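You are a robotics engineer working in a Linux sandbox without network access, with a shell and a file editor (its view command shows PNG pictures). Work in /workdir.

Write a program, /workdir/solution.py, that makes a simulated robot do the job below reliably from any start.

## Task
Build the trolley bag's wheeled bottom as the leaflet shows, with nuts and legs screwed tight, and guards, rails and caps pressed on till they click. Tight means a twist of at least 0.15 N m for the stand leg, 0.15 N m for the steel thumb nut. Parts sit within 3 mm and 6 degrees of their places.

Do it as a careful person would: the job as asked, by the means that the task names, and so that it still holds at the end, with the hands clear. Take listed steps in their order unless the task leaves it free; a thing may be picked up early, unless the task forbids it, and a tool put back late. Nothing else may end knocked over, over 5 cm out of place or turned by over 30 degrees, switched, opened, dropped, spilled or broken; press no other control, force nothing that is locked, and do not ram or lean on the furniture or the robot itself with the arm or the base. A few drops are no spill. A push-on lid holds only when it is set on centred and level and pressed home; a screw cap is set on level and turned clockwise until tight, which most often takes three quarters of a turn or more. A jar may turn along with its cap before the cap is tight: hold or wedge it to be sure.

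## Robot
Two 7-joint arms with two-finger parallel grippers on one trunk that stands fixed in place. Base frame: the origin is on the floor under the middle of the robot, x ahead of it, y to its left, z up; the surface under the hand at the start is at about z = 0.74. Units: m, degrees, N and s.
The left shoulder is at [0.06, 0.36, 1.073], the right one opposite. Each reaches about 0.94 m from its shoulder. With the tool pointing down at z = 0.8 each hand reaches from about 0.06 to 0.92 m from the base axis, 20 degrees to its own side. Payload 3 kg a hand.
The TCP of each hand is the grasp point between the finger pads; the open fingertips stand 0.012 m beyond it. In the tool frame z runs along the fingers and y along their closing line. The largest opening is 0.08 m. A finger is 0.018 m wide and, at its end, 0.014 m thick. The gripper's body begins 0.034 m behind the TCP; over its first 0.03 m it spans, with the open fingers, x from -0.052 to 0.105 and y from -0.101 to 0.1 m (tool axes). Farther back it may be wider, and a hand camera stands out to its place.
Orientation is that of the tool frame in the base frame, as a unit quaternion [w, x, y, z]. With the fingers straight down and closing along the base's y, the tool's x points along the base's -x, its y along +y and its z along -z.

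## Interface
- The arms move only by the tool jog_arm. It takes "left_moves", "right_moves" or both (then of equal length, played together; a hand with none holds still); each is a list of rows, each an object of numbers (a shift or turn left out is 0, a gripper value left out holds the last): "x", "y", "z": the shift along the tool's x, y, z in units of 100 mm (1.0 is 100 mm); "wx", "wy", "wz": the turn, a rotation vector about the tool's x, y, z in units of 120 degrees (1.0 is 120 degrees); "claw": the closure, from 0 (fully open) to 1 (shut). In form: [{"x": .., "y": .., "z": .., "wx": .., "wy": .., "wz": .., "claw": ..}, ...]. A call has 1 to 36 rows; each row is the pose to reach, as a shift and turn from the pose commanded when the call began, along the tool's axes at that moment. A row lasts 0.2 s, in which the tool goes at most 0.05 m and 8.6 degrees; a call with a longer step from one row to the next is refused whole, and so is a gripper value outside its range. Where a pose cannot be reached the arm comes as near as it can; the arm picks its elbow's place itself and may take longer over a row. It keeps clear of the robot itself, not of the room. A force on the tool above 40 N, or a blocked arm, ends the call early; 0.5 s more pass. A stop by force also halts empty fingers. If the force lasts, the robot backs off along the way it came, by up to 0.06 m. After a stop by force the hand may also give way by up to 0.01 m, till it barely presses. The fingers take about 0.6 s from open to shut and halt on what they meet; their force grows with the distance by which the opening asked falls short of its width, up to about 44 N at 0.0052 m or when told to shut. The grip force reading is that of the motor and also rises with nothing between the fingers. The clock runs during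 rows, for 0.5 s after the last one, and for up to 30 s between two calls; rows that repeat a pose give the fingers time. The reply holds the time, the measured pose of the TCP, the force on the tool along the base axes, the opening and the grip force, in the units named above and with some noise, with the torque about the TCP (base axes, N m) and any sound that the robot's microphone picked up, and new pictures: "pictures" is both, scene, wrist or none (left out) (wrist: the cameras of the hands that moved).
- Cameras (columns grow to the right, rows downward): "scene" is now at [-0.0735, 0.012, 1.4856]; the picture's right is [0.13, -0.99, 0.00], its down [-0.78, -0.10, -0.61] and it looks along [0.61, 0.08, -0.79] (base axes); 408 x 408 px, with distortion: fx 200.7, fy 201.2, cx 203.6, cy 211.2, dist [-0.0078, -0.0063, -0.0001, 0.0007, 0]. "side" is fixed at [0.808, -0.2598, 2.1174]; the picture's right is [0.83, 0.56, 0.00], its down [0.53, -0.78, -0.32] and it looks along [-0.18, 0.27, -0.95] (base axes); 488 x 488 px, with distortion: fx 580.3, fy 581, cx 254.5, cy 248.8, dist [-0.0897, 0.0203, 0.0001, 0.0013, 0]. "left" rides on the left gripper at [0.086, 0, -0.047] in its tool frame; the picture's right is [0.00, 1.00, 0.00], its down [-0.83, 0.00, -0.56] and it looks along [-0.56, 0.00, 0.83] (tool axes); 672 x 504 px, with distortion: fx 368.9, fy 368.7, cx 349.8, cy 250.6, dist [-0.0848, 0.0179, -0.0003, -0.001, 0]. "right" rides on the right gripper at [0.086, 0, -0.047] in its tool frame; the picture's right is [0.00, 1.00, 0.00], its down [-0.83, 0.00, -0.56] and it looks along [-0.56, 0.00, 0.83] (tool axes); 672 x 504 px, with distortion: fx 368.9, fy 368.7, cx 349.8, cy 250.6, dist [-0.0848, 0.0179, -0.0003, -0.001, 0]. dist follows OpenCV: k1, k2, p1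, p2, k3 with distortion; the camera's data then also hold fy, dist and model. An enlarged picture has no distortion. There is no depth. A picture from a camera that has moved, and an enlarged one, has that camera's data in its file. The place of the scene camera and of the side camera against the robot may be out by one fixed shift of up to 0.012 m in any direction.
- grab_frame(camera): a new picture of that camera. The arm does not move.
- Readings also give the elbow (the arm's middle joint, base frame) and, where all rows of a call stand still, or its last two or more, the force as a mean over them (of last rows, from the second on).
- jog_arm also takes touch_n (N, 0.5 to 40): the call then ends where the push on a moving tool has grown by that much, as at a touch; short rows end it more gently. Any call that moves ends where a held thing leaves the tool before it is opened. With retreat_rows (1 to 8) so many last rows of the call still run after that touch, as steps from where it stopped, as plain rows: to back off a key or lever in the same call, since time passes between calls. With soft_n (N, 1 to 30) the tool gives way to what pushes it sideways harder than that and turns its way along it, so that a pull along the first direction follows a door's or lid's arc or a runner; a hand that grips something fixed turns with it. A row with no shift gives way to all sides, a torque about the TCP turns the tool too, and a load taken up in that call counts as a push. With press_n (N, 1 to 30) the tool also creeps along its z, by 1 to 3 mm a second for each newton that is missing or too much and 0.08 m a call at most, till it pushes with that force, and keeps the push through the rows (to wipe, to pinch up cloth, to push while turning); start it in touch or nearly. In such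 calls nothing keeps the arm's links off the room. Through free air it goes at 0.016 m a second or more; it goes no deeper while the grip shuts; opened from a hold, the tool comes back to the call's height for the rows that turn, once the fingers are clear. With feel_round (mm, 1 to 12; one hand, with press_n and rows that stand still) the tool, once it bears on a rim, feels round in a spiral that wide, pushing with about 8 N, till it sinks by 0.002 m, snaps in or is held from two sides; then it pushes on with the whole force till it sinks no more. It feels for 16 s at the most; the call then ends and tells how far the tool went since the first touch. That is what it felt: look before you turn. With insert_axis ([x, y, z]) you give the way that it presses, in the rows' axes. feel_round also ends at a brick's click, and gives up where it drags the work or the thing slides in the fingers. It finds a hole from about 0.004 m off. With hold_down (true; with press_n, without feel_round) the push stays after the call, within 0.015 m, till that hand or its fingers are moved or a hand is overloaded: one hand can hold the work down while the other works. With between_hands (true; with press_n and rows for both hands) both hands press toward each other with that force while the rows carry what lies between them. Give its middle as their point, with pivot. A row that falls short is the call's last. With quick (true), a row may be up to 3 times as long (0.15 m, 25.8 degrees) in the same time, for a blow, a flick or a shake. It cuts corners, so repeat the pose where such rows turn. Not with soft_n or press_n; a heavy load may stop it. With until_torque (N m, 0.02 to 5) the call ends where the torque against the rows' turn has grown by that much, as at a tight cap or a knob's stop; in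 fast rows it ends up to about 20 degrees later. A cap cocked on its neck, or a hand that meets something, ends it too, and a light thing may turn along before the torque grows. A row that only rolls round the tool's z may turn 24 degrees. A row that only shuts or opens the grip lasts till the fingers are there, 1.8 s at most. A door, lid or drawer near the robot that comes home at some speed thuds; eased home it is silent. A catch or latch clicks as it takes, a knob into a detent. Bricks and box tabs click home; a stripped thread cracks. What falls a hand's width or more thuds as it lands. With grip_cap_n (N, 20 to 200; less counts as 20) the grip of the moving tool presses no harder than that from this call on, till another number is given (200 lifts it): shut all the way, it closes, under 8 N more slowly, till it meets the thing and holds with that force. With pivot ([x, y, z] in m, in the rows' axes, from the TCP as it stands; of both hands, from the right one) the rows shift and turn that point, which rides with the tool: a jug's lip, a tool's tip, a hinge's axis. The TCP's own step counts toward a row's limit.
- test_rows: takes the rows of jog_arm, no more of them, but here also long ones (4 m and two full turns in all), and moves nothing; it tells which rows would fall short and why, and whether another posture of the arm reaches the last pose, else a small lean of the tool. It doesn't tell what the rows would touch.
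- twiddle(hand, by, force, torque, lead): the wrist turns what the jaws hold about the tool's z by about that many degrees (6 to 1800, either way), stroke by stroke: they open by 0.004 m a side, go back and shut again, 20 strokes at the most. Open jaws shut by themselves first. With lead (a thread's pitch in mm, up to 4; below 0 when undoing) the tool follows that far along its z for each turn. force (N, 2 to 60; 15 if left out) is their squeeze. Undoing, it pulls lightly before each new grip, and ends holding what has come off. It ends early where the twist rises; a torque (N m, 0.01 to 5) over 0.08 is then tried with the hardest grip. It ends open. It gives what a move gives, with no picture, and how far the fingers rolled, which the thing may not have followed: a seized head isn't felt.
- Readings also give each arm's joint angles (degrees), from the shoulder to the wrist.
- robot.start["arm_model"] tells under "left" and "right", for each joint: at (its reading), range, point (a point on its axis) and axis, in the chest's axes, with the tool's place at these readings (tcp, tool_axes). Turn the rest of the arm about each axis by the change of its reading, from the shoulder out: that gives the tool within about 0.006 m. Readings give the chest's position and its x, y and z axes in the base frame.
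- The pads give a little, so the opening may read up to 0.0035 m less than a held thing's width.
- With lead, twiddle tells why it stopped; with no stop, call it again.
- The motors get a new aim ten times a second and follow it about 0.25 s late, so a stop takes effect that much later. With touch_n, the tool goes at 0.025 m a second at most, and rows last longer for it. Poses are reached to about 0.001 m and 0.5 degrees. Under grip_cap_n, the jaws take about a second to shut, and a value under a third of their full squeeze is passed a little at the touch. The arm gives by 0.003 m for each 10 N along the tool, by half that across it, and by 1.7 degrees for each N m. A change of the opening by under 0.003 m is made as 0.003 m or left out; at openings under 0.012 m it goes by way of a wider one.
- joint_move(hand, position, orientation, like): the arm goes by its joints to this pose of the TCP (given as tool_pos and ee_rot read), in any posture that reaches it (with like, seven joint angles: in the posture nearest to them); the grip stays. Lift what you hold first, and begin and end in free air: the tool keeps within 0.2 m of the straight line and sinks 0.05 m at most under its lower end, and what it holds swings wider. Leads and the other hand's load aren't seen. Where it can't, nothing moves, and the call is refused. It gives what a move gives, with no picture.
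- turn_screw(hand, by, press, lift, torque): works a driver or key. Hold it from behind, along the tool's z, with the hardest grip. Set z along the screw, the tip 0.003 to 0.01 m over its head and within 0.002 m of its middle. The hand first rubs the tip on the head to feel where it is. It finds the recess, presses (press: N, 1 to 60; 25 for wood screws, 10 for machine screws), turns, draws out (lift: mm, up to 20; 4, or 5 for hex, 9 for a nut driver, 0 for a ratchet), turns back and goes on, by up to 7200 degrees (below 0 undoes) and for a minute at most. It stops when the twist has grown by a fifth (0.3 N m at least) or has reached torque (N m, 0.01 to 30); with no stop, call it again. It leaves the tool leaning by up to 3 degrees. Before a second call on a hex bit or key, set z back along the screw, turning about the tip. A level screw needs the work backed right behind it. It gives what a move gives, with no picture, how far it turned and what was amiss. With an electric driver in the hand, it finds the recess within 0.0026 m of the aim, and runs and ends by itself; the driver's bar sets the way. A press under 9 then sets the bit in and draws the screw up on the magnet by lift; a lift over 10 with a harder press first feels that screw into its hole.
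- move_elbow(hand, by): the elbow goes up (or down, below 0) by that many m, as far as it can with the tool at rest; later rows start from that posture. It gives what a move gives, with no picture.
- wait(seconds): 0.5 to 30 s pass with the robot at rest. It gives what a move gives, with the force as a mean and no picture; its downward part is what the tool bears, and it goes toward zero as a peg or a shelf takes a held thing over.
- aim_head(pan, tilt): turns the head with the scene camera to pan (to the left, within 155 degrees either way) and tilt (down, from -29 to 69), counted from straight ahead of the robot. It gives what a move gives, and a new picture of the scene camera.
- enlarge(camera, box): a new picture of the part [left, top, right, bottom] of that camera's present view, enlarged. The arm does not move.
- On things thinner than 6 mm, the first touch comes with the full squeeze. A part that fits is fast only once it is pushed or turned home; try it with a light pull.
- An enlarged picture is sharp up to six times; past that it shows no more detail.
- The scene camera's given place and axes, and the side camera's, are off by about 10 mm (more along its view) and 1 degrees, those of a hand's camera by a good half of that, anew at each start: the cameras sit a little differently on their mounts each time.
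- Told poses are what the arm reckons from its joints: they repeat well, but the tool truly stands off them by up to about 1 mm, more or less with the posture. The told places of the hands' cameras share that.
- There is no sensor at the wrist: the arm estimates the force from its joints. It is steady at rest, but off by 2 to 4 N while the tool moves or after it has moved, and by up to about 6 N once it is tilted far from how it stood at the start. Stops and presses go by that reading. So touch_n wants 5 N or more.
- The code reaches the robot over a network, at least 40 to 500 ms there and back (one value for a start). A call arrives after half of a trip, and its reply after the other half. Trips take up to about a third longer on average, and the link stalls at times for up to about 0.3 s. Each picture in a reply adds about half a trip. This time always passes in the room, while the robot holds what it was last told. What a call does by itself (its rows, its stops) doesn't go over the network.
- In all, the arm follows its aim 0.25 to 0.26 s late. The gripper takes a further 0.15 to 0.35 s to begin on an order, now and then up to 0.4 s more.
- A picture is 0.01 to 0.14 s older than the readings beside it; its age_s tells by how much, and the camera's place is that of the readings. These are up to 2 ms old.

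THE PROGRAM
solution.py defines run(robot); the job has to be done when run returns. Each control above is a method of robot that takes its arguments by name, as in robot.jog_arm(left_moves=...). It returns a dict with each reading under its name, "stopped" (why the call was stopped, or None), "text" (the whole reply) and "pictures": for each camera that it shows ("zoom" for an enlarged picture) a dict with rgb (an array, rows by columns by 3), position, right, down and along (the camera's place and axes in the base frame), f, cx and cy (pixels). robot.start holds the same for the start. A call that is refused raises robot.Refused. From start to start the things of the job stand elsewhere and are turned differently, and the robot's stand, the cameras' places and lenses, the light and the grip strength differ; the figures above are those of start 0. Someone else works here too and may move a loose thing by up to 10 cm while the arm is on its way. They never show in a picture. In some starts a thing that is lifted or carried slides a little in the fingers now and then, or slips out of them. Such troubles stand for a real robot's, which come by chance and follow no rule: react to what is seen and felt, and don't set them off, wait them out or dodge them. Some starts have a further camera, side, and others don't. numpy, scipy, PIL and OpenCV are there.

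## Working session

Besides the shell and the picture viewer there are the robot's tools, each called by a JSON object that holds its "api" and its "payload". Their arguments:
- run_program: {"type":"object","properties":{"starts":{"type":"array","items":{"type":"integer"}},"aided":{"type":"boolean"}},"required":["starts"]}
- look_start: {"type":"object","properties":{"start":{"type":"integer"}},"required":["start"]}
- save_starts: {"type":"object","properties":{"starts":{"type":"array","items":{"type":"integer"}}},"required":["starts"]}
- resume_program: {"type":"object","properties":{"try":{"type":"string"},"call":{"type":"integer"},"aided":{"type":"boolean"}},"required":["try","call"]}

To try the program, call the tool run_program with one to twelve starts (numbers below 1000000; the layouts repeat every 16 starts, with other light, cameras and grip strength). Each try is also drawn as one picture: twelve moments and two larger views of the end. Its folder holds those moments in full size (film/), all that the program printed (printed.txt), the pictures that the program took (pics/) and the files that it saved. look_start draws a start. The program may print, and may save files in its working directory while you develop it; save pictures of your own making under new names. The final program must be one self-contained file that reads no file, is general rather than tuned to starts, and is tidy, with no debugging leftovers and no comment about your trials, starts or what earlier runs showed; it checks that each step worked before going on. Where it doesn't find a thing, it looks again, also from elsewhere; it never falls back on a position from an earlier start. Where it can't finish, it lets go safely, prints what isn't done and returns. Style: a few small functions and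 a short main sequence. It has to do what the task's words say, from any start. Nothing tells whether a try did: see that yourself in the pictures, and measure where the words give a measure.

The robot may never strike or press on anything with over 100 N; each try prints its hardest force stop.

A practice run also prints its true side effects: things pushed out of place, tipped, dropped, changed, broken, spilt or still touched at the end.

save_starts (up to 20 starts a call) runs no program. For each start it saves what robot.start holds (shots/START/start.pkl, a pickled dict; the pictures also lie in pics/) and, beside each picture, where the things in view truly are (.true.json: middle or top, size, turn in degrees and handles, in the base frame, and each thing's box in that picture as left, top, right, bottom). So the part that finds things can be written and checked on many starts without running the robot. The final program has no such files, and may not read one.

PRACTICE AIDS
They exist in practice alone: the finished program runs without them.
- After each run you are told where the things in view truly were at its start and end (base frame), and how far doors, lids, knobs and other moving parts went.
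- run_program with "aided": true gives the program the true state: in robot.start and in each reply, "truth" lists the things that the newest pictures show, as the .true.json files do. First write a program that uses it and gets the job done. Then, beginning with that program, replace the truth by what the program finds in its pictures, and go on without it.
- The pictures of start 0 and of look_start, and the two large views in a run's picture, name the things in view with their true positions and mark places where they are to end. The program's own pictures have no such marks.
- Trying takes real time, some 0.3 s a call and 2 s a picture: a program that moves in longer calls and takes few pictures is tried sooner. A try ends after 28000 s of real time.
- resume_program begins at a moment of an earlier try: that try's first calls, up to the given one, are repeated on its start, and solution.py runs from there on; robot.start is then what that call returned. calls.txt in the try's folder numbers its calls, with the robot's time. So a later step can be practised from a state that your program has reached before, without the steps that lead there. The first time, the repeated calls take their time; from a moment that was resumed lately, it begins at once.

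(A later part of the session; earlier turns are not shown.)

```bash
cd /workdir && cat src/d_motion.py src/e_plan.py
```

```text
# ---------------------------------------------------------------- moving

class Trouble(Exception):
    """A step has failed; it may be tried again after a new look."""


def tool_pose(position, yaw, pitch=0, roll=0):
    return shift(*position) @ turn("z", yaw) @ turn("y", pitch) @ turn("x", roll) @ DOWN


class Arm:
    """One arm with its hand camera. Poses are in the bench's axes, which calibration ties to the arm's own."""

    def __init__(self, robot, side):
        self.robot, self.side = robot, side
        self.sign = 1 if side == "left" else -1
        self.shoulder = np.array([0.06, 0.36 * self.sign, 1.073])
        self.reading = robot.start
        self.frame, self.sag, self.mount_error = np.eye(4), np.eye(4), np.eye(4)
        self.white, self.other, self.parked, self.clicked = None, None, False, False

    def read(self, name):
        return self.reading[f"{self.side}_{name}"]

    @property
    def pose(self):
        T = shift(*self.read("tool_pos"))
        T[:3, :3] = Rotation.from_quat(np.roll(self.read("ee_rot"), -1)).as_matrix()
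        return self.sag @ self.frame @ T

    @property
    def opening(self):
        return self.read("grip_width")

    def holds(self, width):
        """Whether the shut fingers stand as on a thing of this width in mm."""
        return abs(self.opening / MM - width + 0.8) < 2.2

    def bearing(self, point):
        return np.degrees(np.arctan2(*(point - self.shoulder)[1::-1]))

    def angles(self, T):
        """Yaw, pitch and roll of a tool pose, the yaw counted within the wrist's range."""
        yaw, pitch, roll = Rotation.from_matrix((T @ DOWN)[:3, :3]).as_euler("ZYX", degrees=True)
        middle = self.bearing(T[:3, 3]) - 45 * self.sign
        return np.array([middle + (yaw - middle + 180) % 360 - 180, pitch, roll])

    def strain(self, T):
        """How awkward a pose is: 0 is easy, and over 1 is out of reach."""
        wrist = T[:3, 3] - 0.207 * T[:3, 2] - self.shoulder
        across = wrist - wrist @ T[:3, 2] * T[:3, 2]
        stretch = norm(wrist - 0.088 * across / norm(across))
        spin = abs(self.angles(T)[0] - self.bearing(T[:3, 3]) + 45 * self.sign)
        return max(0, (stretch - 0.66) / 0.048, (0.3 - stretch) / 0.1, (spin - 110) / 45)

    def rows(self, poses):
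        rows = []
        for T in poses:
            v = untwist(inv(self.pose) @ T)
            rows.append(dict(zip(("x", "y", "z", "wx", "wy", "wz"), [*v[:3] * 10, *np.degrees(v[3:]) / 120])))
        return rows

    def jog(self, rows, **options):
        """Plays rows and returns why they were stopped, or None."""
        self.reading = self.robot.jog_arm(**{f"{self.side}_moves": rows}, **options)
        self.clicked |= any(sound in self.reading["text"].partition("heard")[2] for sound in ("snap", "click"))
        note(self, rows, options)  #DEV
        return self.reading["stopped"]

    def line(self, start, end, step=0.045):
        """Poses from start to end, near enough to one another to serve as rows."""
        a, b = np.r_[start[:3, 3], self.angles(start)], np.r_[end[:3, 3], self.angles(end)]
        n = int(max(norm(b[:3] - a[:3]) / step, np.abs(b[3:] - a[3:]).sum() / 8)) + 1
        return [tool_pose(p[:3], *p[3:]) for p in np.linspace(a, b, n + 1)[1:]]

    def go(self, *corners, step=0.045, **options):
        """Moves along straight lines through the corners."""
        path = [T for a, b in zip((self.pose, *corners), corners) for T in self.line(a, b, step)]
        for k in range(0, len(path), 21):
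            stopped = self.jog(self.rows(path[k:k + 21]), **options)
            if stopped:
                return stopped
        return None

    def settle(self, T):
        """Takes up what a move has left undone; the arm moves in whole mm along the base's axes."""
        for _ in range(3):
            miss = (T[:3, 3] - self.pose[:3, 3]) / MM
            step = np.where(abs(miss) > 0.6, np.rint(miss), 0) * MM
            aim = (T if norm(untwist(inv(self.pose) @ T)[3:]) > 0.01 else self.pose).copy()
            aim[:3, 3] = self.pose[:3, 3] + step
            if np.allclose(aim, self.pose) or self.go(aim):
                break
        return norm(self.pose[:3, 3] - T[:3, 3]) < 2 * MM

    def travel(self, T, height):
        """Goes up to the height, across, and down to T, once the other arm is out of the way."""
        self.other.park()
        self.parked = False
        if self.go(*(shift(z=max(0, height - S[2, 3])) @ S for S in (self.pose, T)), T):
            raise Trouble(f"the {self.side} arm was stopped on its way")

    def grip(self, opening):
        self.jog([{"claw": float(np.clip(1 - opening / 0.08, 0, 1))}])

    def look(self, screens=()):
        """A new picture. The camera's told place is steadier than the tool's, so the tool's is tied to it."""
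        self.reading = {**self.reading, **self.robot.grab_frame(camera=self.side)}
        view = View(self.reading["pictures"][self.side])
        view.told = self.frame @ view.told
        view.pose = view.told @ self.mount_error
        view.tool = view.told @ inv(CAMERA)
        self.sag = shift(*view.tool[:3, 3] - self.pose[:3, 3]) @ self.sag
        view.screens = [(fingers(self.opening, 4 if self.white is None else 0.5), view.tool), *screens]
        keep(self, view)  #DEV
        return view

    def vantage(self, target, distance, pitch=25, swing=0):
        """An easy tool pose from which the camera sees the target, from about as steeply as asked, or None."""
        poses = []
        for less, more in product((0, 12, 25, 40), (0, 30, -30)):
            T = tool_pose((0, 0, 0), self.bearing(target) + swing + more, pitch - less)
            poses.append(shift(*target - apply(T @ CAMERA, (0, -0.12 * distance, distance))) @ T)
        return min(poses, key=lambda T: max(self.strain(T), 0.7))

    def park(self):
        if not self.parked:
            self.go(shift(z=max(0, 0.93 - self.pose[2, 3])) @ self.pose, tool_pose((0.36, 0.56 * self.sign, 1.0), 20 * self.sign))
            self.parked = True

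# ---------------------------------------------------------------- planning

LEANS = (0, 12, 20, 28, 36, 44, 52, 62, 70, 90, 110, 118, 128, 136, 144, 152, 160, 180)
SPOTS = [(x, y) for x in (-6, -88, -150, 60) for y in (0, 50, -50)] + [(-150, 110), (-150, -110)]


@dataclass(eq=False)
class Grasp:
    tool: np.ndarray  # the tool's pose in the part's axes
    width: float
    cost: float


@dataclass(eq=False)
class Move:
    """An arm takes a part with a grasp and puts it at a goal; stroke is how far it can turn it there."""
    cost: float
    arm: Arm
    grasp: Grasp
    spin: np.ndarray  # the turn about its own axis that brings a round part under the grasp
    goal: np.ndarray
    stroke: float = 0


@lru_cache(maxsize=None)
def grasps(kind):
    upright = turn("x", -kind.rests[0])
    leans = sorted({k * lean for lean in LEANS for k in (1, -1) if kind.round or lean < 40})
    return [Grasp(upright @ shift(z=z * MM) @ turn("z", yaw) @ turn("y", lean) @ DOWN @ shift(z=(over - less - 12) * MM),
                  width, abs(lean) / 15 + less / 2 + 3 * n)
            for n, (z, yaw, width, over) in enumerate(kind.holds) for lean in leans for less in (0, 1, 2, 3) if less < over]


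def spins(kind):
    """The turns that leave a part looking the same and standing the same way."""
    stance = turn("x", kind.rests[0])
    step = 15 if kind.round and kind.rests[0] == 0 else 180
    return [inv(stance) @ turn("z", a) @ stance for a in range(0, 360, step)]


class Planner:
    """Chooses arms and grasps for one part among the other things on the bench."""

    def __init__(self, arms, bench, part):
        self.arms, self.bench, self.kind = arms, bench, part.kind
        self.heights = bench.heights(without=part)
        self.margins = [(cv2.dilate(self.heights, disc(m * CELL)), cost) for m, cost in ((3, 0), (1, 1.5), (0, 5))]

    def cost(self, arm, part_pose, grasp):
        """What it costs an arm to stand at a grasp; infinite where it cannot."""
        tool = part_pose @ grasp.tool
        if tool[2, 2] > -0.3 or abs(tool[2, 1]) > 0.62:
            return np.inf
        strain = max(arm.strain(tool), arm.strain(shift(z=0.08) @ tool))
        if strain > 1:
            return np.inf
        points = apply(tool, hand_points(grasp.width))
        under = cells(points)
        room = next((cost for heights, cost in self.margins if (points[:, 2] - heights[under]).min() > 0.6 * MM), np.inf)
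        return room + 3 * strain ** 2 + abs(arm.angles(tool)[0] - arm.bearing(tool[:3, 3])) / 120

    def picks(self, pose):
        """The best way for each arm to take the part from a pose with each grasp."""
        for arm, grasp in product(self.arms, grasps(self.kind)):
            cost, spin = min(((self.cost(arm, pose @ s, grasp), s) for s in spins(self.kind)), key=lambda c: c[0])
            if cost < np.inf:
                yield Move(cost + grasp.cost, arm, grasp, spin, pose)

    def mounting(self, pick, seat):
        """The pick carried on to the seat, with the widest stroke there for a part that is screwed on."""
        poses = [seat @ s for s in spins(self.kind)]
        costs = np.array([self.cost(pick.arm, shift(z=self.kind.drop * MM) @ T, pick.grasp) for T in poses])
        moves = []
        for steps in range(3, 11) if self.kind.finish == "screw" else [0]:
            swept = np.max([np.roll(costs, k) for k in range(steps + 1)], 0)
            moves.append(replace(pick, cost=pick.cost + swept.min() + (8 / steps if steps else 0),
                                 goal=poses[swept.argmin()], stroke=15 * steps))
        return min(moves, key=lambda m: m.cost)

    def direct(self, pose, seat):
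        """The best move from a pose straight to the seat, or None."""
        best = None
        for pick in sorted(self.picks(pose), key=lambda m: m.cost):
            if best and best.cost < pick.cost:
                break
            move = self.mounting(pick, seat) if (seat @ pick.grasp.tool)[2, 2] < -0.75 else None
            best = move if move and move.cost < (best.cost if best else np.inf) else best
        return best

    def stands(self, roll):
        """Free and flat places for the part, rolled so, each as a list of its poses there."""
        ground, shape = self.bench.ground(), self.kind.shape
        for spot in SPOTS:
            x, y, _ = apply(self.bench.base, np.array([*spot, 0]) * MM)
            z = ground[cells((x, y))]
            poses = [resting(shape, roll, yaw, x, y, z) for yaw in range(0, 360, 15)]
            yield [T for T in poses if abs(self.margins[0][0][cells(apply(T, shape.points))] - z).max() < MM]

    def set_down(self, pose, seat, roll):
        """The best move to a place from where the part, rolled so, can go on; or None."""
        picks = list(self.picks(pose))
        moves = []
        for poses in self.stands(roll):
            poses = [T for T in poses if norm(untwist(inv(pose) @ T)[:3]) > 0.02 or tilt(self.kind, pose) > 1]
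            moves += sorted((replace(p, cost=p.cost + self.cost(p.arm, T, p.grasp), goal=T) for p in picks for T in poses),
                            key=lambda m: m.cost)[:3]
        for move in sorted((m for m in moves if m.cost < np.inf), key=lambda m: m.cost):
            if roll != self.kind.rests[0] or self.direct(move.goal, seat):
                return move
        return None

    def next_move(self, pose, seat):
        """The next move for the part, and whether it ends on the seat."""
        move = self.direct(pose, seat) if tilt(self.kind, pose) < 0.1 else None
        if move:
            return move, True
        move = self.set_down(pose, seat, self.kind.rests[0])
        if not move and self.kind.round and tilt(self.kind, pose) > 120:
            move = self.set_down(pose, seat, 90)
        return move, False
```

```bash
cd /workdir && cat src/f_job.py src/z_dev.py build.py
```

```text
# ---------------------------------------------------------------- getting ready

ATTEMPTS = 3


def locate_base(arm):
    """Looks for the base from high up, from one place after another."""
    for x, y, swing in ((0.58, 0, 0), (0.62, 0.1, 40), (0.55, -0.1, -40), (0.72, 0, 0), (0.45, 0, 0)):
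        arm.travel(arm.vantage(np.array([x, y, TABLE]), 0.55, 20, swing), 1.0)
        view = arm.look()
        base = find_base(view, mat_colour(view))
        if base is not None:
            return base
    raise Trouble("the base is not to be seen")


def calibrate(arm, base):
    """Measures how the arm's camera is mounted, and returns the base's pose as this arm sees it."""
    for attempt in range(3):
        TAG[0] = "cal"  #DEV
        base = locate_base(arm) if attempt or base is None else base
        views = []
        for distance, pitch, swing in ((0.3, 25, 0), (0.3, 25, -70), (0.19, 10, 70), (0.24, -15, 0)):
            target = base[:3, 3] + (-0.02, 0.02 * arm.sign, 0)
            arm.travel(arm.vantage(target, distance, pitch, swing * arm.sign), 0.88)
            views.append(arm.look())
        error, base = hand_eye(views, base)
        for view in views:
            view.pose = view.told @ error
        log("cal", arm.side, untwist(error).round(4), base[:3, 3].round(4), [round(v.agreement(BASE, base)[0], 2) for v in views])  #DEV
        if min(view.agreement(BASE, base)[0] for view in views) > 0.4:
            arm.mount_error, arm.white = error, mat_colour(views[0])
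            return base
    raise Trouble(f"the {arm.side} camera could not be calibrated")


def survey(arm, bench, attempt=0):
    """Views of the bench on the arm's side; each attempt looks from other places."""
    TAG[0] = "survey"  #DEV
    views = []
    offset = 0.025 * min(attempt, 3) * np.array([np.cos(2.4 * attempt), np.sin(2.4 * attempt)])
    spots = [(0.1, 0.02), (0.09, 0.3), (-0.1, 0.3)] + [(-0.12, 0.05)] * (attempt > 0) + [(0, 0.5)] * (attempt > 1)
    arm.grip(0.08)
    for x, y in spots + offset:
        arm.travel(arm.vantage(bench.base[:3, 3] + (x, y * arm.sign, -0.02), 0.36, 25), 0.92)
        views.append(arm.look())
        bench.colours(views[-1], arm.white)
    return views


def get_ready(arms):
    """Calibrates both cameras on the base and takes stock of the bench."""
    bench, views = None, []
    for arm in arms:
        base = calibrate(arm, bench and bench.base)
        bench = bench or Bench(shift(z=TABLE + BASE_HEIGHT - base[2, 3]) @ levelled(base))
        arm.frame = shift(*(bench.base - base)[:3, 3].clip(-6 * MM, 6 * MM))
        views += [(view, arm.white) for view in survey(arm, bench)]
    for view, white in views:
        bench.notice(view, white)
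    log([(p.kind.name, round(p.trust, 2), round(tilt(p.kind, p.pose))) for p in bench.loose])  #DEV
    return bench


def look_again(arms, bench, attempt):
    """Finds the base and the loose parts anew."""
    arm = min(arms, key=lambda a: a.parked)
    arm.grip(0.08)
    for _ in range(2):
        TAG[0] = "base again"  #DEV
        arm.travel(arm.vantage(bench.base[:3, 3], 0.3, 25), 0.92)
        if bench.follow_base(arm.look()):
            break
        bench.base = locate_base(arm)
    for arm in (arm, arm.other):
        for view in survey(arm, bench, attempt):
            bench.notice(view, arm.white)
    log([(p.kind.name, round(p.trust, 2), round(tilt(p.kind, p.pose))) for p in bench.loose])  #DEV


# ---------------------------------------------------------------- taking and setting

def fly(arm, bench, T, load=None):
    """Goes to T, no higher than it takes to clear everything; load: the points of a held part, in the tool's axes."""
    points = np.vstack([hand_points(80)[::3], np.zeros((0, 3)) if load is None else load])
    heights = cv2.dilate(bench.heights(), disc(12 * MM))
    way = [apply(S, points) - (0, 0, S[2, 3]) for S in arm.line(arm.pose, T, 0.02)]
    arm.travel(T, min(0.95, max((heights[cells(p)] - p[:, 2]).max() for p in way) + 0.02))


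def settled(kind, T):
    """A measured pose, set exactly level where it is so within what the pictures can tell."""
    stance = turn("x", kind.rests[0])
    if kind.name == "nut" and T[2, 2] < 0:
        T = T @ about(kind.shape.middle, turn("x", 180))
    T = tidied(kind, T)
    if kind.name == "wheel":
        T = T if T[2, 1] > 0 else T @ turn("z", 180)
    level = levelled(T @ inv(stance)) @ stance
    level = shift(*apply(T, kind.shape.middle) - apply(level, kind.shape.middle)) @ level
    return level if abs(apply(T - level, kind.shape.corners)[:, 2]).max() < 2.3 * MM else T


def inspect(arm, bench, part):
    """Looks at a part from close by and from two sides; returns it as now seen, and the views."""
    TAG[0] = "inspect " + part.kind.name  #DEV
    fly(arm, bench, arm.vantage(part.middle, 0.2, 22))
    arm.grip(0.08)
    views = [arm.look()]
    bench.notice(views[0], arm.white)
    found = [p for p in bench.loose if p.kind is part.kind and norm(p.middle - part.middle) < 0.025]
    if not found:
        raise Trouble(f"the {part.kind.name} is no longer where it was")
    part = min(found, key=lambda p: norm(p.middle - part.middle))
    fly(arm, bench, arm.vantage(part.middle, 0.17, -8))
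    views.append(arm.look())
    measure(bench, part, views)
    return part, views


def measure(bench, part, views):
    """Fits a part's pose to several views, all of which have to show it there."""
    views = [view.behind(bench.near(part)) for view in views]
    pose = fit(part.shape, part.pose, views, (3, 3, 3, 5, 5, 5), (9, 6, 4, 3, 2, 2))
    log("measure", part.kind.name, (apply(pose, part.shape.middle) * 1e3).round(1), round(tilt(part.kind, settled(part.kind, pose)), 1), round(tilt(part.kind, tidied(part.kind, pose)), 1), [round(v.agreement(part.shape, pose)[0], 2) for v in views])  #DEV
    record("measure", part.kind, pose, views)  #DEV
    if min(view.agreement(part.shape, pose)[0] for view in views) < 0.35:
        raise Trouble(f"the {part.kind.name} has moved")
    part.pose = settled(part.kind, pose)


def above(tool, by):
    """A tool pose drawn back upward, square to the fingers' closing line."""
    up = np.array([0, 0, 1]) - tool[2, 1] * tool[:3, 1]
    return shift(*by * up / norm(up)) @ tool


def approach(arms, bench, part, seat):
    """Brings a hand over a part, having measured it; returns the part, the move, and whether that ends on the seat."""
    arm = min(arms, key=lambda a: norm(a.shoulder - part.middle))
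    part, views = inspect(arm, bench, part)
    for _ in range(3):
        planned = part.pose
        move, final = Planner(arms, bench, part).next_move(planned, seat)
        if not move:
            raise Trouble(f"there is no way to take the {part.kind.name}")
        log("plan", move.arm.side, final, round(move.cost, 1), move.arm.angles(planned @ move.spin @ move.grasp.tool).round(), move.arm.angles(move.goal @ move.grasp.tool).round(), (move.goal[:3, 3] * 1e3).round(), move.stroke)  #DEV
        if move.arm is not arm:
            arm = move.arm
            fly(arm, bench, arm.vantage(part.middle, 0.2, 15))
            arm.grip(0.08)
            views = [arm.look()]
        tool = planned @ move.spin @ move.grasp.tool
        fly(arm, bench, above(tool, 0.05))
        TAG[0] = "over " + part.kind.name  #DEV
        views.append(arm.look())
        measure(bench, part, views)
        axis = [(T @ turn("x", -part.kind.rests[0]))[:3, 2] for T in (planned, part.pose)]
        if angle(*axis) < 8 and (tilt(part.kind, part.pose) < 0.1) == (tilt(part.kind, planned) < 0.1):
            move.spin = min(spins(part.kind), key=lambda s: norm(part.pose @ s @ move.grasp.tool - tool))
            return part, move, final
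    raise Trouble(f"the {part.kind.name} cannot be made out")


def take(bench, part, move):
    """Grips the part and returns its pose in the tool's axes."""
    arm, grasp = move.arm, move.grasp
    pose = part.pose @ move.spin
    tool = pose @ grasp.tool
    arm.grip((grasp.width + 7) * MM)
    arm.go(above(tool, 0.024))
    arm.settle(above(tool, 0.024))
    arm.go(tool, step=4 * MM, touch_n=9)
    if norm(arm.pose[:3, 3] - tool[:3, 3]) > 2.5 * MM:
        arm.go(above(tool, 0.024))
        raise Trouble(f"a finger met something beside the {part.kind.name}")
    miss = inv(arm.pose) @ tool
    arm.grip(0)
    log("taken", round(arm.opening / MM - grasp.width, 1), (untwist(miss) * (1e3, 1e3, 1e3, 57, 57, 57)).round(1))  #DEV
    if not arm.holds(grasp.width):
        raise Trouble(f"the fingers missed the {part.kind.name}")
    bench.loose.remove(part)
    return twist(untwist(miss) * (1, 0, 1, 0, 1, 0)) @ inv(grasp.tool)


def hover(arm, bench, kind, held, goal):
    """Carries a part to above its goal, given in the base's axes, and looks again at both.

    Returns the part's pose in the tool's axes, and where it has to go.
    """
    arm.go(above(arm.pose, 0.02))
    fly(arm, bench, shift(z=(kind.lead + 22) * MM) @ bench.base @ goal @ inv(held), apply(held, kind.shape.points))
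    TAG[0] = "hover " + kind.name  #DEV
    view = arm.look()
    record("hover", kind, view.tool @ held, [view])  #DEV
    pose = fit(kind.shape, view.tool @ held, [view], (1.5, 0.3, 1.5, 0.3, 2, 0.3), WIDE, view.tool)
    log("hover held", (untwist(inv(view.tool) @ pose @ inv(held)) * (1e3, 1e3, 1e3, 57, 57, 57)).round(1), np.round(view.agreement(kind.shape, pose), 2))  #DEV
    if view.agreement(kind.shape, pose)[0] < 0.4:
        raise Trouble(f"the {kind.name} has slipped in the fingers")
    view = view.behind([(kind.shape, pose)])
    if not bench.follow_base(view):
        raise Trouble("the base has moved")
    goal = bench.base @ goal
    for cradle in (bench.base @ p.pose for p in bench.mounted if p.shape is CRADLE):
        if norm((cradle - goal)[:2, 3]) < 5 * MM:
            seen = view.behind([(s, T) for s, T in bench.things() if s in (NUT, WHEEL)])
            record("host", KINDS["cradle"], cradle, [seen])  #DEV
            host = fit(CRADLE, cradle, [seen], (0.5, 0.5, 0.2, 0.05, 0.05, 0.5))
            log("host", (untwist(inv(cradle) @ host) * (1e3, 1e3, 1e3, 57, 57, 57)).round(1), np.round(seen.agreement(CRADLE, host), 2))  #DEV
            goal = host @ inv(cradle) @ goal
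    return inv(view.tool) @ pose, goal


def lower(arm, tool, lead):
    """Lets the hand down to a pose, from lead mm above it, till it bears."""
    start = shift(z=(lead + 3) * MM) @ tool
    arm.go(start)
    arm.settle(start)
    arm.go(shift(z=tool[2, 3] - arm.pose[2, 3] - 4 * MM) @ arm.pose, step=1.5 * MM, touch_n=7)
    log("lowered", ((arm.pose[:3, 3] - tool[:3, 3]) * 1e3).round(1))  #DEV


def push(arm, force, **options):
    """Pushes straight down for a moment."""
    arm.jog([{"z": 0}] * 6, press_n=force, insert_axis=(-arm.pose[2, :3]).tolist(), **options)


def set_on(arm, bench, kind, held, goal, play):
    """Lowers a held part to within play mm of its goal, feeling for the pins where it has to.

    Returns the hand's pose with the part at the goal, and the goal.
    """
    for _ in range(3):
        held, place = hover(arm, bench, kind, held, goal)
        tool = place @ inv(held)
        lower(arm, tool, kind.lead)
        if arm.pose[2, 3] - tool[2, 3] > play * MM and kind.finish != "screw":
            push(arm, 12, feel_round=3)
            log("felt", ((arm.pose[:3, 3] - tool[:3, 3]) * 1e3).round(1))  #DEV
        if arm.pose[2, 3] - tool[2, 3] <= play * MM:
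            return tool, place
    raise Trouble(f"the {kind.name} does not go down to its place")


def put_back(arm, bench, part, tool):
    """Sets a held part down where the hand, at this pose, took it."""
    arm.go(above(arm.pose, 0.02))
    fly(arm, bench, shift(z=0.03) @ tool, apply(inv(tool) @ part.pose, part.shape.points))
    lower(arm, tool, 12)
    bench.loose.append(part)


def release(arm):
    arm.grip(arm.opening + 7.5 * MM)
    clear = above(arm.pose, 0.035)
    arm.go(clear)
    if arm.pose[2, 3] < clear[2, 3] - 3 * MM:
        arm.go(clear)


# ---------------------------------------------------------------- fastening

def swing(tool, axis, degrees):
    """A tool pose turned clockwise about the upright axis through a point, or about its own z if that is all but it."""
    if angle(tool[:3, 2], (0, 0, -1)) < 2.5:
        return tool @ turn("z", degrees)
    return about(axis, turn("z", -degrees)) @ tool


def wind(arm, axis, width, stroke):
    """Makes as many strokes as one call holds, bearing down on the way there; True where the twist stopped it."""
    home = arm.pose
    steps = int(np.ceil(stroke / (20 if angle(home[:3, 2], (0, 0, -1)) < 2.5 else 8.4)))
    there = [swing(home, axis, a) for a in np.linspace(0, stroke, steps + 1)]
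    rows = arm.rows([shift(z=-2 * MM) @ T for T in (*there, there[-1])] + there[::-1] + [home])
    rows[steps + 1]["claw"], rows[-1]["claw"] = 1 - (width + 6) / 80, 1
    return bool(arm.jog(rows * (36 // len(rows)), until_torque=0.25))


def tighten(arm, axis, width):
    """Turns on in small steps, reading the twist at rest; True once the part is tight."""
    arm.jog(arm.rows([swing(arm.pose, axis, 2)]))
    idle = arm.read("wrist_torque")[2]
    arm.grip(0)
    arm.jog(arm.rows([shift(z=-1 * MM) @ arm.pose]))
    twists = []
    for _ in range(14):
        arm.jog(arm.rows([swing(arm.pose, axis, 2.5)]))
        twists.append(arm.read("wrist_torque")[2] - idle)
        if twists[-1] > 0.25:
            break
    arm.grip((width + 6) * MM)
    log("twists", np.round(twists, 2), "left", round(arm.read("wrist_torque")[2] - idle, 2))  #DEV
    return twists[-1] > 0.25


def screw(arm, tool, axis, move):
    """Turns a part that stands on its thread till it is tight; tool is the hand's pose once it is."""
    width, start = move.grasp.width, arm.pose
    home = shift(z=tool[2, 3] + 3 * MM - start[2, 3]) @ start

    def regrip():
        arm.grip((width + 6) * MM)
        arm.go(home)
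        arm.settle(home)

    arm.jog(arm.rows([swing(start, axis, a) for a in np.arange(0, move.stroke + 1, 7.5)]), until_torque=0.3)
    regrip()
    for _ in range(45):
        arm.grip(0)
        if not arm.holds(width):
            raise Trouble("a part has come off its thread")
        if wind(arm, axis, width, move.stroke):
            regrip()
            if tighten(arm, axis, width):
                return
            regrip()
    raise Trouble("a part does not get tight")


def press(arm, tool):
    """Presses a held part down, harder and harder, till it clicks."""
    for force in (15, 22, 30):
        if not arm.clicked:
            push(arm, force)
            log("pressed", force, arm.clicked, ((arm.pose[:3, 3] - tool[:3, 3]) * 1e3).round(1))  #DEV
    if not arm.clicked:
        raise Trouble("a part does not click home")


def check(arm, bench, seat):
    """Looks at a part that has been let go; it counts as mounted only where it is seen on its seat."""
    TAG[0] = "check " + seat.kind.name  #DEV
    view = arm.look()
    bench.follow_base(view.behind([(seat.shape, bench.base @ seat.pose)]))
    view, place = view.behind(bench.things()[:1 + len(bench.mounted)]), bench.base @ seat.pose
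    pose = fit(seat.shape, place, [view], (0.3, 0.3, 2, 0.5, 0.5, 0.5), WIDE)
    record("check", seat.kind, place, [view])  #DEV
    log("check", seat.kind.name, (untwist(inv(place) @ pose) * (1e3, 1e3, 1e3, 57, 57, 57)).round(1), np.round(view.agreement(seat.shape, pose), 2))  #DEV
    if view.agreement(seat.shape, pose)[0] < 0.35 or norm((pose - place)[:3, 3]) > 3 * MM:
        bench.loose.append(Part(seat.kind, pose))
        raise Trouble(f"the {seat.kind.name} does not sit in its place")
    bench.mounted.append(seat)


# ---------------------------------------------------------------- the job

def transfer(bench, part, move, final):
    """Carries out a move, fastens the part if that ends on its seat, and lets go; returns the part's pose."""
    arm, kind, goal = move.arm, part.kind, inv(bench.base) @ move.goal
    play = {"screw": kind.lead + 2, "click": 4.5}.get(final and kind.finish, 2.5 + kind.drop)
    try:
        held = take(bench, part, move)
        origin, arm.clicked = arm.pose, False
        try:
            tool, place = set_on(arm, bench, kind, held, goal, play)
        except Trouble:
            if arm.opening > 4 * MM:
                put_back(arm, bench, part, origin)
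            raise
        if final and kind.finish == "screw":
            screw(arm, tool, place[:3, 3], move)
        if final and kind.finish == "click":
            press(arm, tool)
    finally:
        release(arm)
    return place


def mount(arms, bench, seat, attempt):
    """Brings a part to its seat, by way of other places where it has to be turned over or passed on."""
    alike = sorted((p for p in bench.loose if p.kind is seat.kind), key=lambda p: -p.trust)
    if not alike:
        raise Trouble(f"no {seat.kind.name} is to be seen")
    part = alike[attempt % len(alike)]
    for _ in range(4):
        part, move, final = approach(arms, bench, part, bench.base @ seat.pose)
        pose = transfer(bench, part, move, final)
        if final:
            return check(move.arm, bench, seat)
        part = Part(part.kind, pose)
        bench.loose.append(part)
    raise Trouble(f"the {seat.kind.name} does not stay upright")


def persist(arms, bench, seat):
    """Mounts a part, looking round and beginning again where a step fails."""
    for attempt in range(ATTEMPTS):
        try:
            if attempt:
                look_again(arms, bench, attempt)
            return mount(arms, bench, seat, attempt)
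        except Trouble as trouble:
            print(f"{seat.kind.name}: {trouble}")
            log("TROUBLE", seat.kind.name, trouble)  #DEV
    return log("GIVING UP")  #DEV
    raise Trouble(f"gave up on a {seat.kind.name}")


def run(robot):
    arms = [Arm(robot, "right"), Arm(robot, "left")]
    arms[0].other, arms[1].other = arms[::-1]
    todo = leaflet()
    try:
        bench = get_ready(arms)
        while todo:
            dump(20 - len(todo), arms, bench)  #DEV
            persist(arms, bench, todo[0])
            todo.pop(0)
    except (Trouble, robot.Refused) as trouble:
        print(f"Stopped: {trouble}. Not mounted: {', '.join(seat.kind.name for seat in todo)}.")
    for arm in arms:
        arm.park()

def overlay(v,items,sc=2,crop=None,gain=1.3):
    im=cv2.resize((255*(v.rgb[...,::-1]/255.)**(1/gain)).astype(np.uint8),None,fx=sc,fy=sc,interpolation=cv2.INTER_CUBIC)
    allp=[np.zeros((0,2))]
    for sh,T,*txt in items:
        uv=(v.outline(sh,T)[1]+0.5)*sc-0.5; allp.append(uv)
        for p in uv: cv2.circle(im,(int(p[0]*16),int(p[1]*16)),10,(0,255,255),-1,cv2.LINE_AA,4)
        if txt and len(uv): cv2.putText(im,txt[0],tuple(int(a) for a in uv.min(0)),0,0.45,(255,255,255),1)
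    a=np.vstack(allp)
    if crop is not None and len(a):
        lo=np.maximum(a.min(0)-crop,0).astype(int); hi=(a.max(0)+crop).astype(int)
        im=im[lo[1]:hi[1],lo[0]:hi[0]]
    return im

import pickle as _pk
np.set_printoptions(suppress=True,linewidth=200,legacy='1.25')
LOG=[]; SHOTS=[0]; TAG=['']
def log(*a):
    with open('log.txt','a') as f: print(*a,file=f)
def note(arm,rows,options):
    r=arm.reading
    extra=[l[:260] for l in r['text'].split('\n') if l and not l.startswith(('left_','right_','left j','right j','chest','head','time'))]
    log('   .',r['time_s'],arm.side[0],len(rows),options or '',(arm.pose[:3,3]*1e3).round(1),arm.angles(arm.pose).round(1),arm.read('contact_force'),arm.read('wrist_torque')[2],arm.opening,*extra)
def keep(arm,view):
    SHOTS[0]+=1; p=dict(arm.reading['pictures'][arm.side]); p.update(side=arm.side,frame=arm.frame,mount_error=arm.mount_error,tool=arm.pose,opening=arm.opening,white=arm.white,tag=TAG[0])
    view.n=SHOTS[0]; _pk.dump(p,open(f'p{SHOTS[0]:03d}.pkl','wb')); log('   picture',SHOTS[0],TAG[0])
def reload(path):
    p=_pk.load(open(path,'rb')); v=View(p); v.told=p['frame']@v.told; v.pose=v.told@p['mount_error']; v.tool=p['tool']; v.opening=p['opening']; v.p=p
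    return v

def dump(name,arms,bench,**more):
    d=dict(arms={a.side:(a.frame,a.sag,a.mount_error,a.white,a.parked) for a in arms},base=bench.base,mat=np.packbits(bench.mat),board=np.packbits(bench.board),
      loose=[(p.kind.name,p.pose,p.trust) for p in bench.loose],mounted=[(p.kind.name,p.pose,p.trust) for p in bench.mounted],time=max(a.reading['time_s'] for a in arms),**more)
    _pk.dump(d,open(f'state_{name}.pkl','wb')); log('STATE',name,d['time'])
def restore(d,robot):
    arms=[Arm(robot,s) for s in ('right','left')]; arms[0].other,arms[1].other=arms[::-1]
    for a in arms: a.frame,a.sag,a.mount_error,a.white,a.parked=d['arms'][a.side]
    b=Bench(d['base']); b.mat,b.board=(np.unpackbits(d[k])[:b.mat.size].reshape(b.mat.shape)>0 for k in('mat','board'))
    b.loose,b.mounted=([Part(KINDS[n],T,t) for n,T,t in d[k]] for k in('loose','mounted'))
    return arms,b
NAMES={id(k.shape):n for n,k in {**KINDS,'base':SHELL}.items()}
def record(what,kind,pose,views):
    with open('obs.pkl','ab') as f: _pk.dump((what,kind.name,pose,[(v.n,[(NAMES[id(s)],T) for s,T in v.screens if id(s) in NAMES]) for v in views]),f)
def observations(run):
    out=[]
    with open(f'/workdir/runs/{run}/obs.pkl','rb') as f:
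        while f.peek(1): out.append(_pk.load(f))
    return out
def revive(run,n,screens=()):
    v=reload(f'/workdir/runs/{run}/p{n:03d}.pkl'); v.n=n; v.screens=[(fingers(v.opening,.5),v.told@inv(CAMERA))]+[({**KINDS,'base':SHELL}[k].shape,T) for k,T in screens]; return v
import glob,sys,re
final='final' in sys.argv
names=sorted(glob.glob('/workdir/src/[a-y]_*.py'))+([] if final else sorted(glob.glob('/workdir/src/z_*.py')))
text=''.join(open(f).read() for f in names)
extra=[a for a in sys.argv[1:] if a.endswith('.py')]
if final: text=''.join(l for l in text.splitlines(True) if '#DEV' not in l).rstrip()+'\n'
else: open('/workdir/sol.py','w').write(text)
for e in extra: text+=open(e).read()
open('/workdir/solution.py','w').write(text)
```

View /workdir/start0/pics/000_side.png

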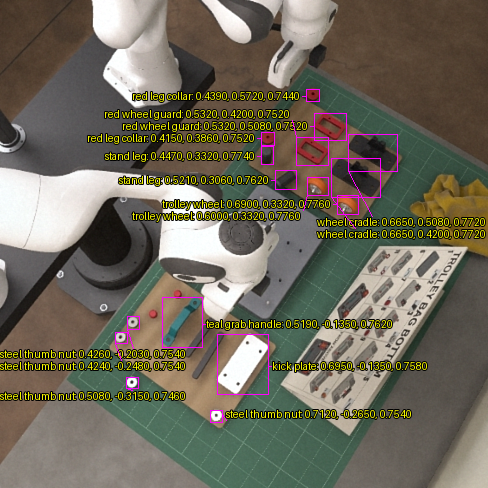

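```bash
cd /workdir && ls && ls runs runs/018_start0 | head -80 && cat sl.sh dl.sh show.py ov.py tw.py rs.py t22.py pf.py t21.py
```

```text
build.py
cal0.py
cal1.pkl
cal1.py
cal2.pkl
cal2.py
cal2b.pkl
cal3.py
cal9.pkl
cal9b.pkl
col.py
data
dl.sh
e0.py
e1.py
e2.py
e3.py
e4.py
exp_head.py
geo.py
lib0.py
m.py
mont.py
ortho.py
ov.py
pf.py
pfit.py
pics
rs.py
runs
shots
show.py
sl.sh
sol.py
solution.py
src
start0
t1.py
t10.py
t11.py
t12.py
t13.py
t14.py
t15.py
t16.py
t17.py
t18.py
t19.py
t2.py
t20.py
t21.py
t22.py
t23.py
t24.py
t3.py
t4.py
t5.py
t6.py
t7.py
t8.py
t9.py
tw.py
v
runs:
002_start0
003_start0
004_start0
004_start1
004_start2
004_start3
004_start4
004_start5
004_start6
004_start7
005_start10
005_start11
005_start12
005_start13
005_start14
005_start15
005_start8
005_start9
006_start0
007_start0
008_start0
009_start0
009_start13
009_start4
009_start6
009_start8
009_start9
010_start0
011_start0
012_start0
013_start0
014_start0
015_start0
016_start0
017_start0
018_start0
018_start13
018_start6
018_start8

runs/018_start0:
calls.txt
film
film.png
log.txt
obs.pkl
p001.pkl
p002.pkl
p003.pkl
p004.pkl
p005.pkl
p006.pkl
p007.pkl
p008.pkl
p009.pkl
p010.pkl
p011.pkl
p012.pkl
p013.pkl
p014.pkl
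p015.pkl
p016.pkl
p017.pkl
p018.pkl
p019.pkl
p020.pkl
p021.pkl
p022.pkl
p023.pkl
p024.pkl
p025.pkl
p026.pkl
p027.pkl
p028.pkl
p029.pkl
p030.pkl
p031.pkl
p032.pkl
p033.pkl
#!/bin/bash
# summary of a log: sl.sh run_dir [from-pattern]
grep -v '^   \. \|^   picture' runs/$1/log.txt | cut -c1-${2:-200}
#!/bin/bash
# dl.sh RUN from_time to_time : detailed log
awk -v a=$2 -v b=$3 '$1=="."{t=$2} t>=a&&t<=b' runs/$1/log.txt | sed 's/the commanded pose.*//; s/stopped in row/STOP/; s/(\(right\|left\) hand): //; s/by as much as was asked.*//' | cut -c1-${4:-190}
from sol import *
import sys,glob
# show.py run n1 n2 ... [scale]
run=sys.argv[1]; ns=[int(a) for a in sys.argv[2:] if a.isdigit()]
sc=float(next((a for a in sys.argv[2:] if '.' in a),0.75)); ims=[]
for n in ns:
    v=reload(f'runs/{run}/p{n:03d}.pkl'); im=cv2.resize((255*(v.rgb[...,::-1]/255.)**(1/1.2)).astype(np.uint8),None,fx=sc,fy=sc,interpolation=cv2.INTER_AREA if sc<1 else cv2.INTER_CUBIC)
    cv2.putText(im,f"{n} {v.p['tag']}",(4,14),0,.5,(0,255,255)); ims.append(im)
c=min(len(ims),max(1,int(1600//ims[0].shape[1])))
while len(ims)%c: ims.append(ims[0]*0)
cv2.imwrite('v/a.png',np.vstack([np.hstack(ims[k:k+c]) for k in range(0,len(ims),c)]))
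# ov.py RUN what name [n-th ...] : overlays of recorded observations
from sol import *
import sys
run,name=sys.argv[1:3]; want=[int(a) for a in sys.argv[3:]]
ims=[]; done=set()
for what,nm,pose,vs in observations(run)[::-1]:
    if nm!=name: continue
    for n,s in vs:
        if n in want and n not in done:
            done.add(n); v=revive(run,n,s); im=overlay(v,[({**KINDS,'base':SHELL}[nm].shape,pose)],sc=3,crop=60,gain=2.0); k=min(530/im.shape[1],450/im.shape[0]); im=cv2.resize(im,None,fx=k,fy=k)
            im=np.pad(im,((0,452-im.shape[0]),(0,532-im.shape[1]),(0,0))); cv2.putText(im,f'{n} {what}',(4,14),0,.5,(0,255,0)); ims.append((n,im))
ims=[i for _,i in sorted(ims,key=lambda t:t[0])]
while len(ims)%3: ims.append(ims[0]*0)
cv2.imwrite('v/a.png',np.vstack([np.hstack(ims[k:k+3]) for k in range(0,len(ims),3)]))
import sys,re
for run in sys.argv[1:]:
    L=open(f'runs/{run}/log.txt').read().split('\n')
    for i,l in enumerate(L):
        if l.startswith('twists'):
            n=len(re.findall(r'-?\d+\.\d*',l.split('left')[0]))
            rows=[x for x in L[i-n-3:i-1]]
            P=[re.search(r'\] (-?[\d.]+) ([\d.]+)( |$)',x) for x in rows]
            print(run[4:],rows[0].split()[1],'T',' '.join('%3d'%round(float(p[1])*100) for p in P),'| W',' '.join('%d'%(round(float(p[2])*1e4)%100) for p in P))
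        if l.startswith('check nut') or l.startswith('check leg'): print('     ',L[i-1][:60],l[:60])
# rs.py run state  -> builds a solution that resumes from that state, prints the call number
import sys,pickle,os
run,name=sys.argv[1:3]
d=pickle.load(open(f'runs/{run}/state_{name}.pkl','rb'))
calls=[l.split() for l in open(f'runs/{run}/calls.txt')]
n=max(int(c[0]) for c in calls if float(c[1])<=d['time']+0.051)
open('e0.py','w').write(f'''
def run(robot):
    arms,bench=restore(_pk.load(open('/workdir/runs/{run}/state_{name}.pkl','rb')),robot)
    for k,seat in list(enumerate(leaflet()))[{name}:{sys.argv[3] if len(sys.argv)>3 else ''}]:
        dump(k,arms,bench); persist(arms,bench,seat)
    dump(k+1,arms,bench)
    for arm in arms: arm.park()
''')
os.system('python3 build.py e0.py'); print(run,n)
from sol import *
import pickle,time
class R: start={}
for run,st in (('018_start6',14),('018_start8',14)):
  d=pickle.load(open(f'runs/{run}/state_{st}.pkl','rb')); arms,b=restore(d,R)
  for part in [p for p in b.loose if p.kind.name=='leg'][:1]:
    part.pose=settled(part.kind,part.pose); t=time.time()
    P=Planner(arms,b,part); seat=b.base@leaflet()[st].pose
    picks=list(P.picks(part.pose)); L=lambda p:round(np.degrees(np.arctan2(p.grasp.tool[0,2],-p.grasp.tool[2,2])))
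    pk=[p for p in picks if L(p)==62][0]
    for spot,poses in zip(SPOTS,P.stands(0)):
        if not poses: continue
        print(spot,[round(P.cost(pk.arm,T,pk.grasp),1) for T in poses], P.direct(poses[0],seat) is not None)
    T=poses[0]; tool=T@pk.grasp.tool; pts=apply(tool,hand_points(pk.grasp.width)); c=pts[:,2]-P.heights[cells(pts)]; i=c.argmin(); print(c[i],hand_points(pk.grasp.width)[i], pk.arm.angles(tool))
from sol import *
from scipy.optimize import least_squares
def surface_misses(shape0,shape1,pts):
    pass
def param_fit(build,par,free,items,reaches,step=0.2,prior=2.0):
    """items: list of [view,T]; T refitted freely in each round (eliminated)."""
    par=dict(par)
    for reach in reaches:
        sh=build(par); alts=[build({**par,k:par[k]+step}) for k in free]
        A=np.eye(len(free))/prior**2; b=np.zeros(len(free)); tot=0; cnt=0
        from scipy.spatial import cKDTree
        D=[]
        for al in alts:
            f=lambda s:np.c_[s.points,(s.left+s.right)*2e-3,np.abs(s.spans/norm(s.spans,axis=1)[:,None])*2e-3]
            j=cKDTree(f(al)).query(f(sh))[1]; d=al.points[j]-sh.points
            u=sh.spans/norm(sh.spans,axis=1)[:,None]; d-=np.sum(d*u,1)[:,None]*u
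            d[norm(d,axis=1)>step*MM*2.5]=0; D.append(d/step)
        tree=cKDTree(sh.points)
        for it in items:
            views,T,spread=it
            T=it[1]=fit(sh,T,views,spread,(reach,reach)); rows=[]
            for v in views:
                P,uv,n,L=v.outline(sh,T)
                if not len(P): continue
                off,c=v.edges(uv,n,reach); i=tree.query(P)[1]
                J=[np.sum((v.project(apply(T,P+d[i]*0.1))-uv)*n,1)*10 for d in D]
                mid=apply(T,sh.middle); sp=np.r_[np.array(spread[:3])*MM,np.radians(spread[3:])]
                K=[np.sum((v.project(apply(about(mid,twist(e*1e-3))@T,P))-uv)*n,1)*1e3 for e in np.diag(sp)]
                w=c*np.minimum(L,5)/5/(1+(off/(reach/3))**2)
                rows.append(np.c_[np.array(J).T,np.array(K).T,off]*np.sqrt(w)[:,None]); tot+=w@off**2; cnt+=w.sum()
            if not rows: continue
            M=np.vstack(rows); J,K,o=M[:,:len(free)],M[:,len(free):-1],M[:,-1]
            Ki=np.linalg.inv(K.T@K+np.eye(6)*0.1)
            A+=J.T@J-J.T@K@Ki@K.T@J; b+=J.T@o-J.T@K@Ki@K.T@o
        d=np.linalg.solve(A,b)
        for k,x in zip(free,d): par[k]+=float(np.clip(x,-1,1))
        print('rms %.2f'%np.sqrt(tot/cnt),' '.join(f'{k}={par[k]:.2f}' for k in free))
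    return par
from pf import *
R='017_start0'
obs=[o for o in observations(R) if o[1]=='rail']
def V(o,k=None): return [revive(R,n,s) for n,s in o[3] if n!=13]
for c0 in (0.6,1.0):
  def build(p): return Shape([np.vstack([slab(p['L'],p['W'],p['r'],0,p['H']-p['c']),slab(p['L']-2*p['c'],p['W']-2*p['c'],p['r']-p['c'],0,p['H'])])])
  S=(3,3,3,3,3,3)
  items=[[V(obs[1]),obs[1][2],S],[V(obs[4]),obs[4][2],S],[V(obs[2]),obs[2][2],(3,.5,3,1,1,1)],[V(obs[3]),obs[3][2],(3,3,3,1,1,1)]]
  par=param_fit(build,dict(L=123,W=14.3,r=6,H=13,c=c0),['L','W','r','H','c'],items,(8,6,4,3,3,2,2))
  for it,o in zip(items,(obs[1],obs[4],obs[2],obs[3])): print((it[1][:3,3]*1e3).round(1),(untwist(inv(o[2])@it[1])*(1e3,1e3,1e3,57,57,57)).round(1),[round(v.agreement(build(par),it[1])[0],2) for v in it[0]])
```

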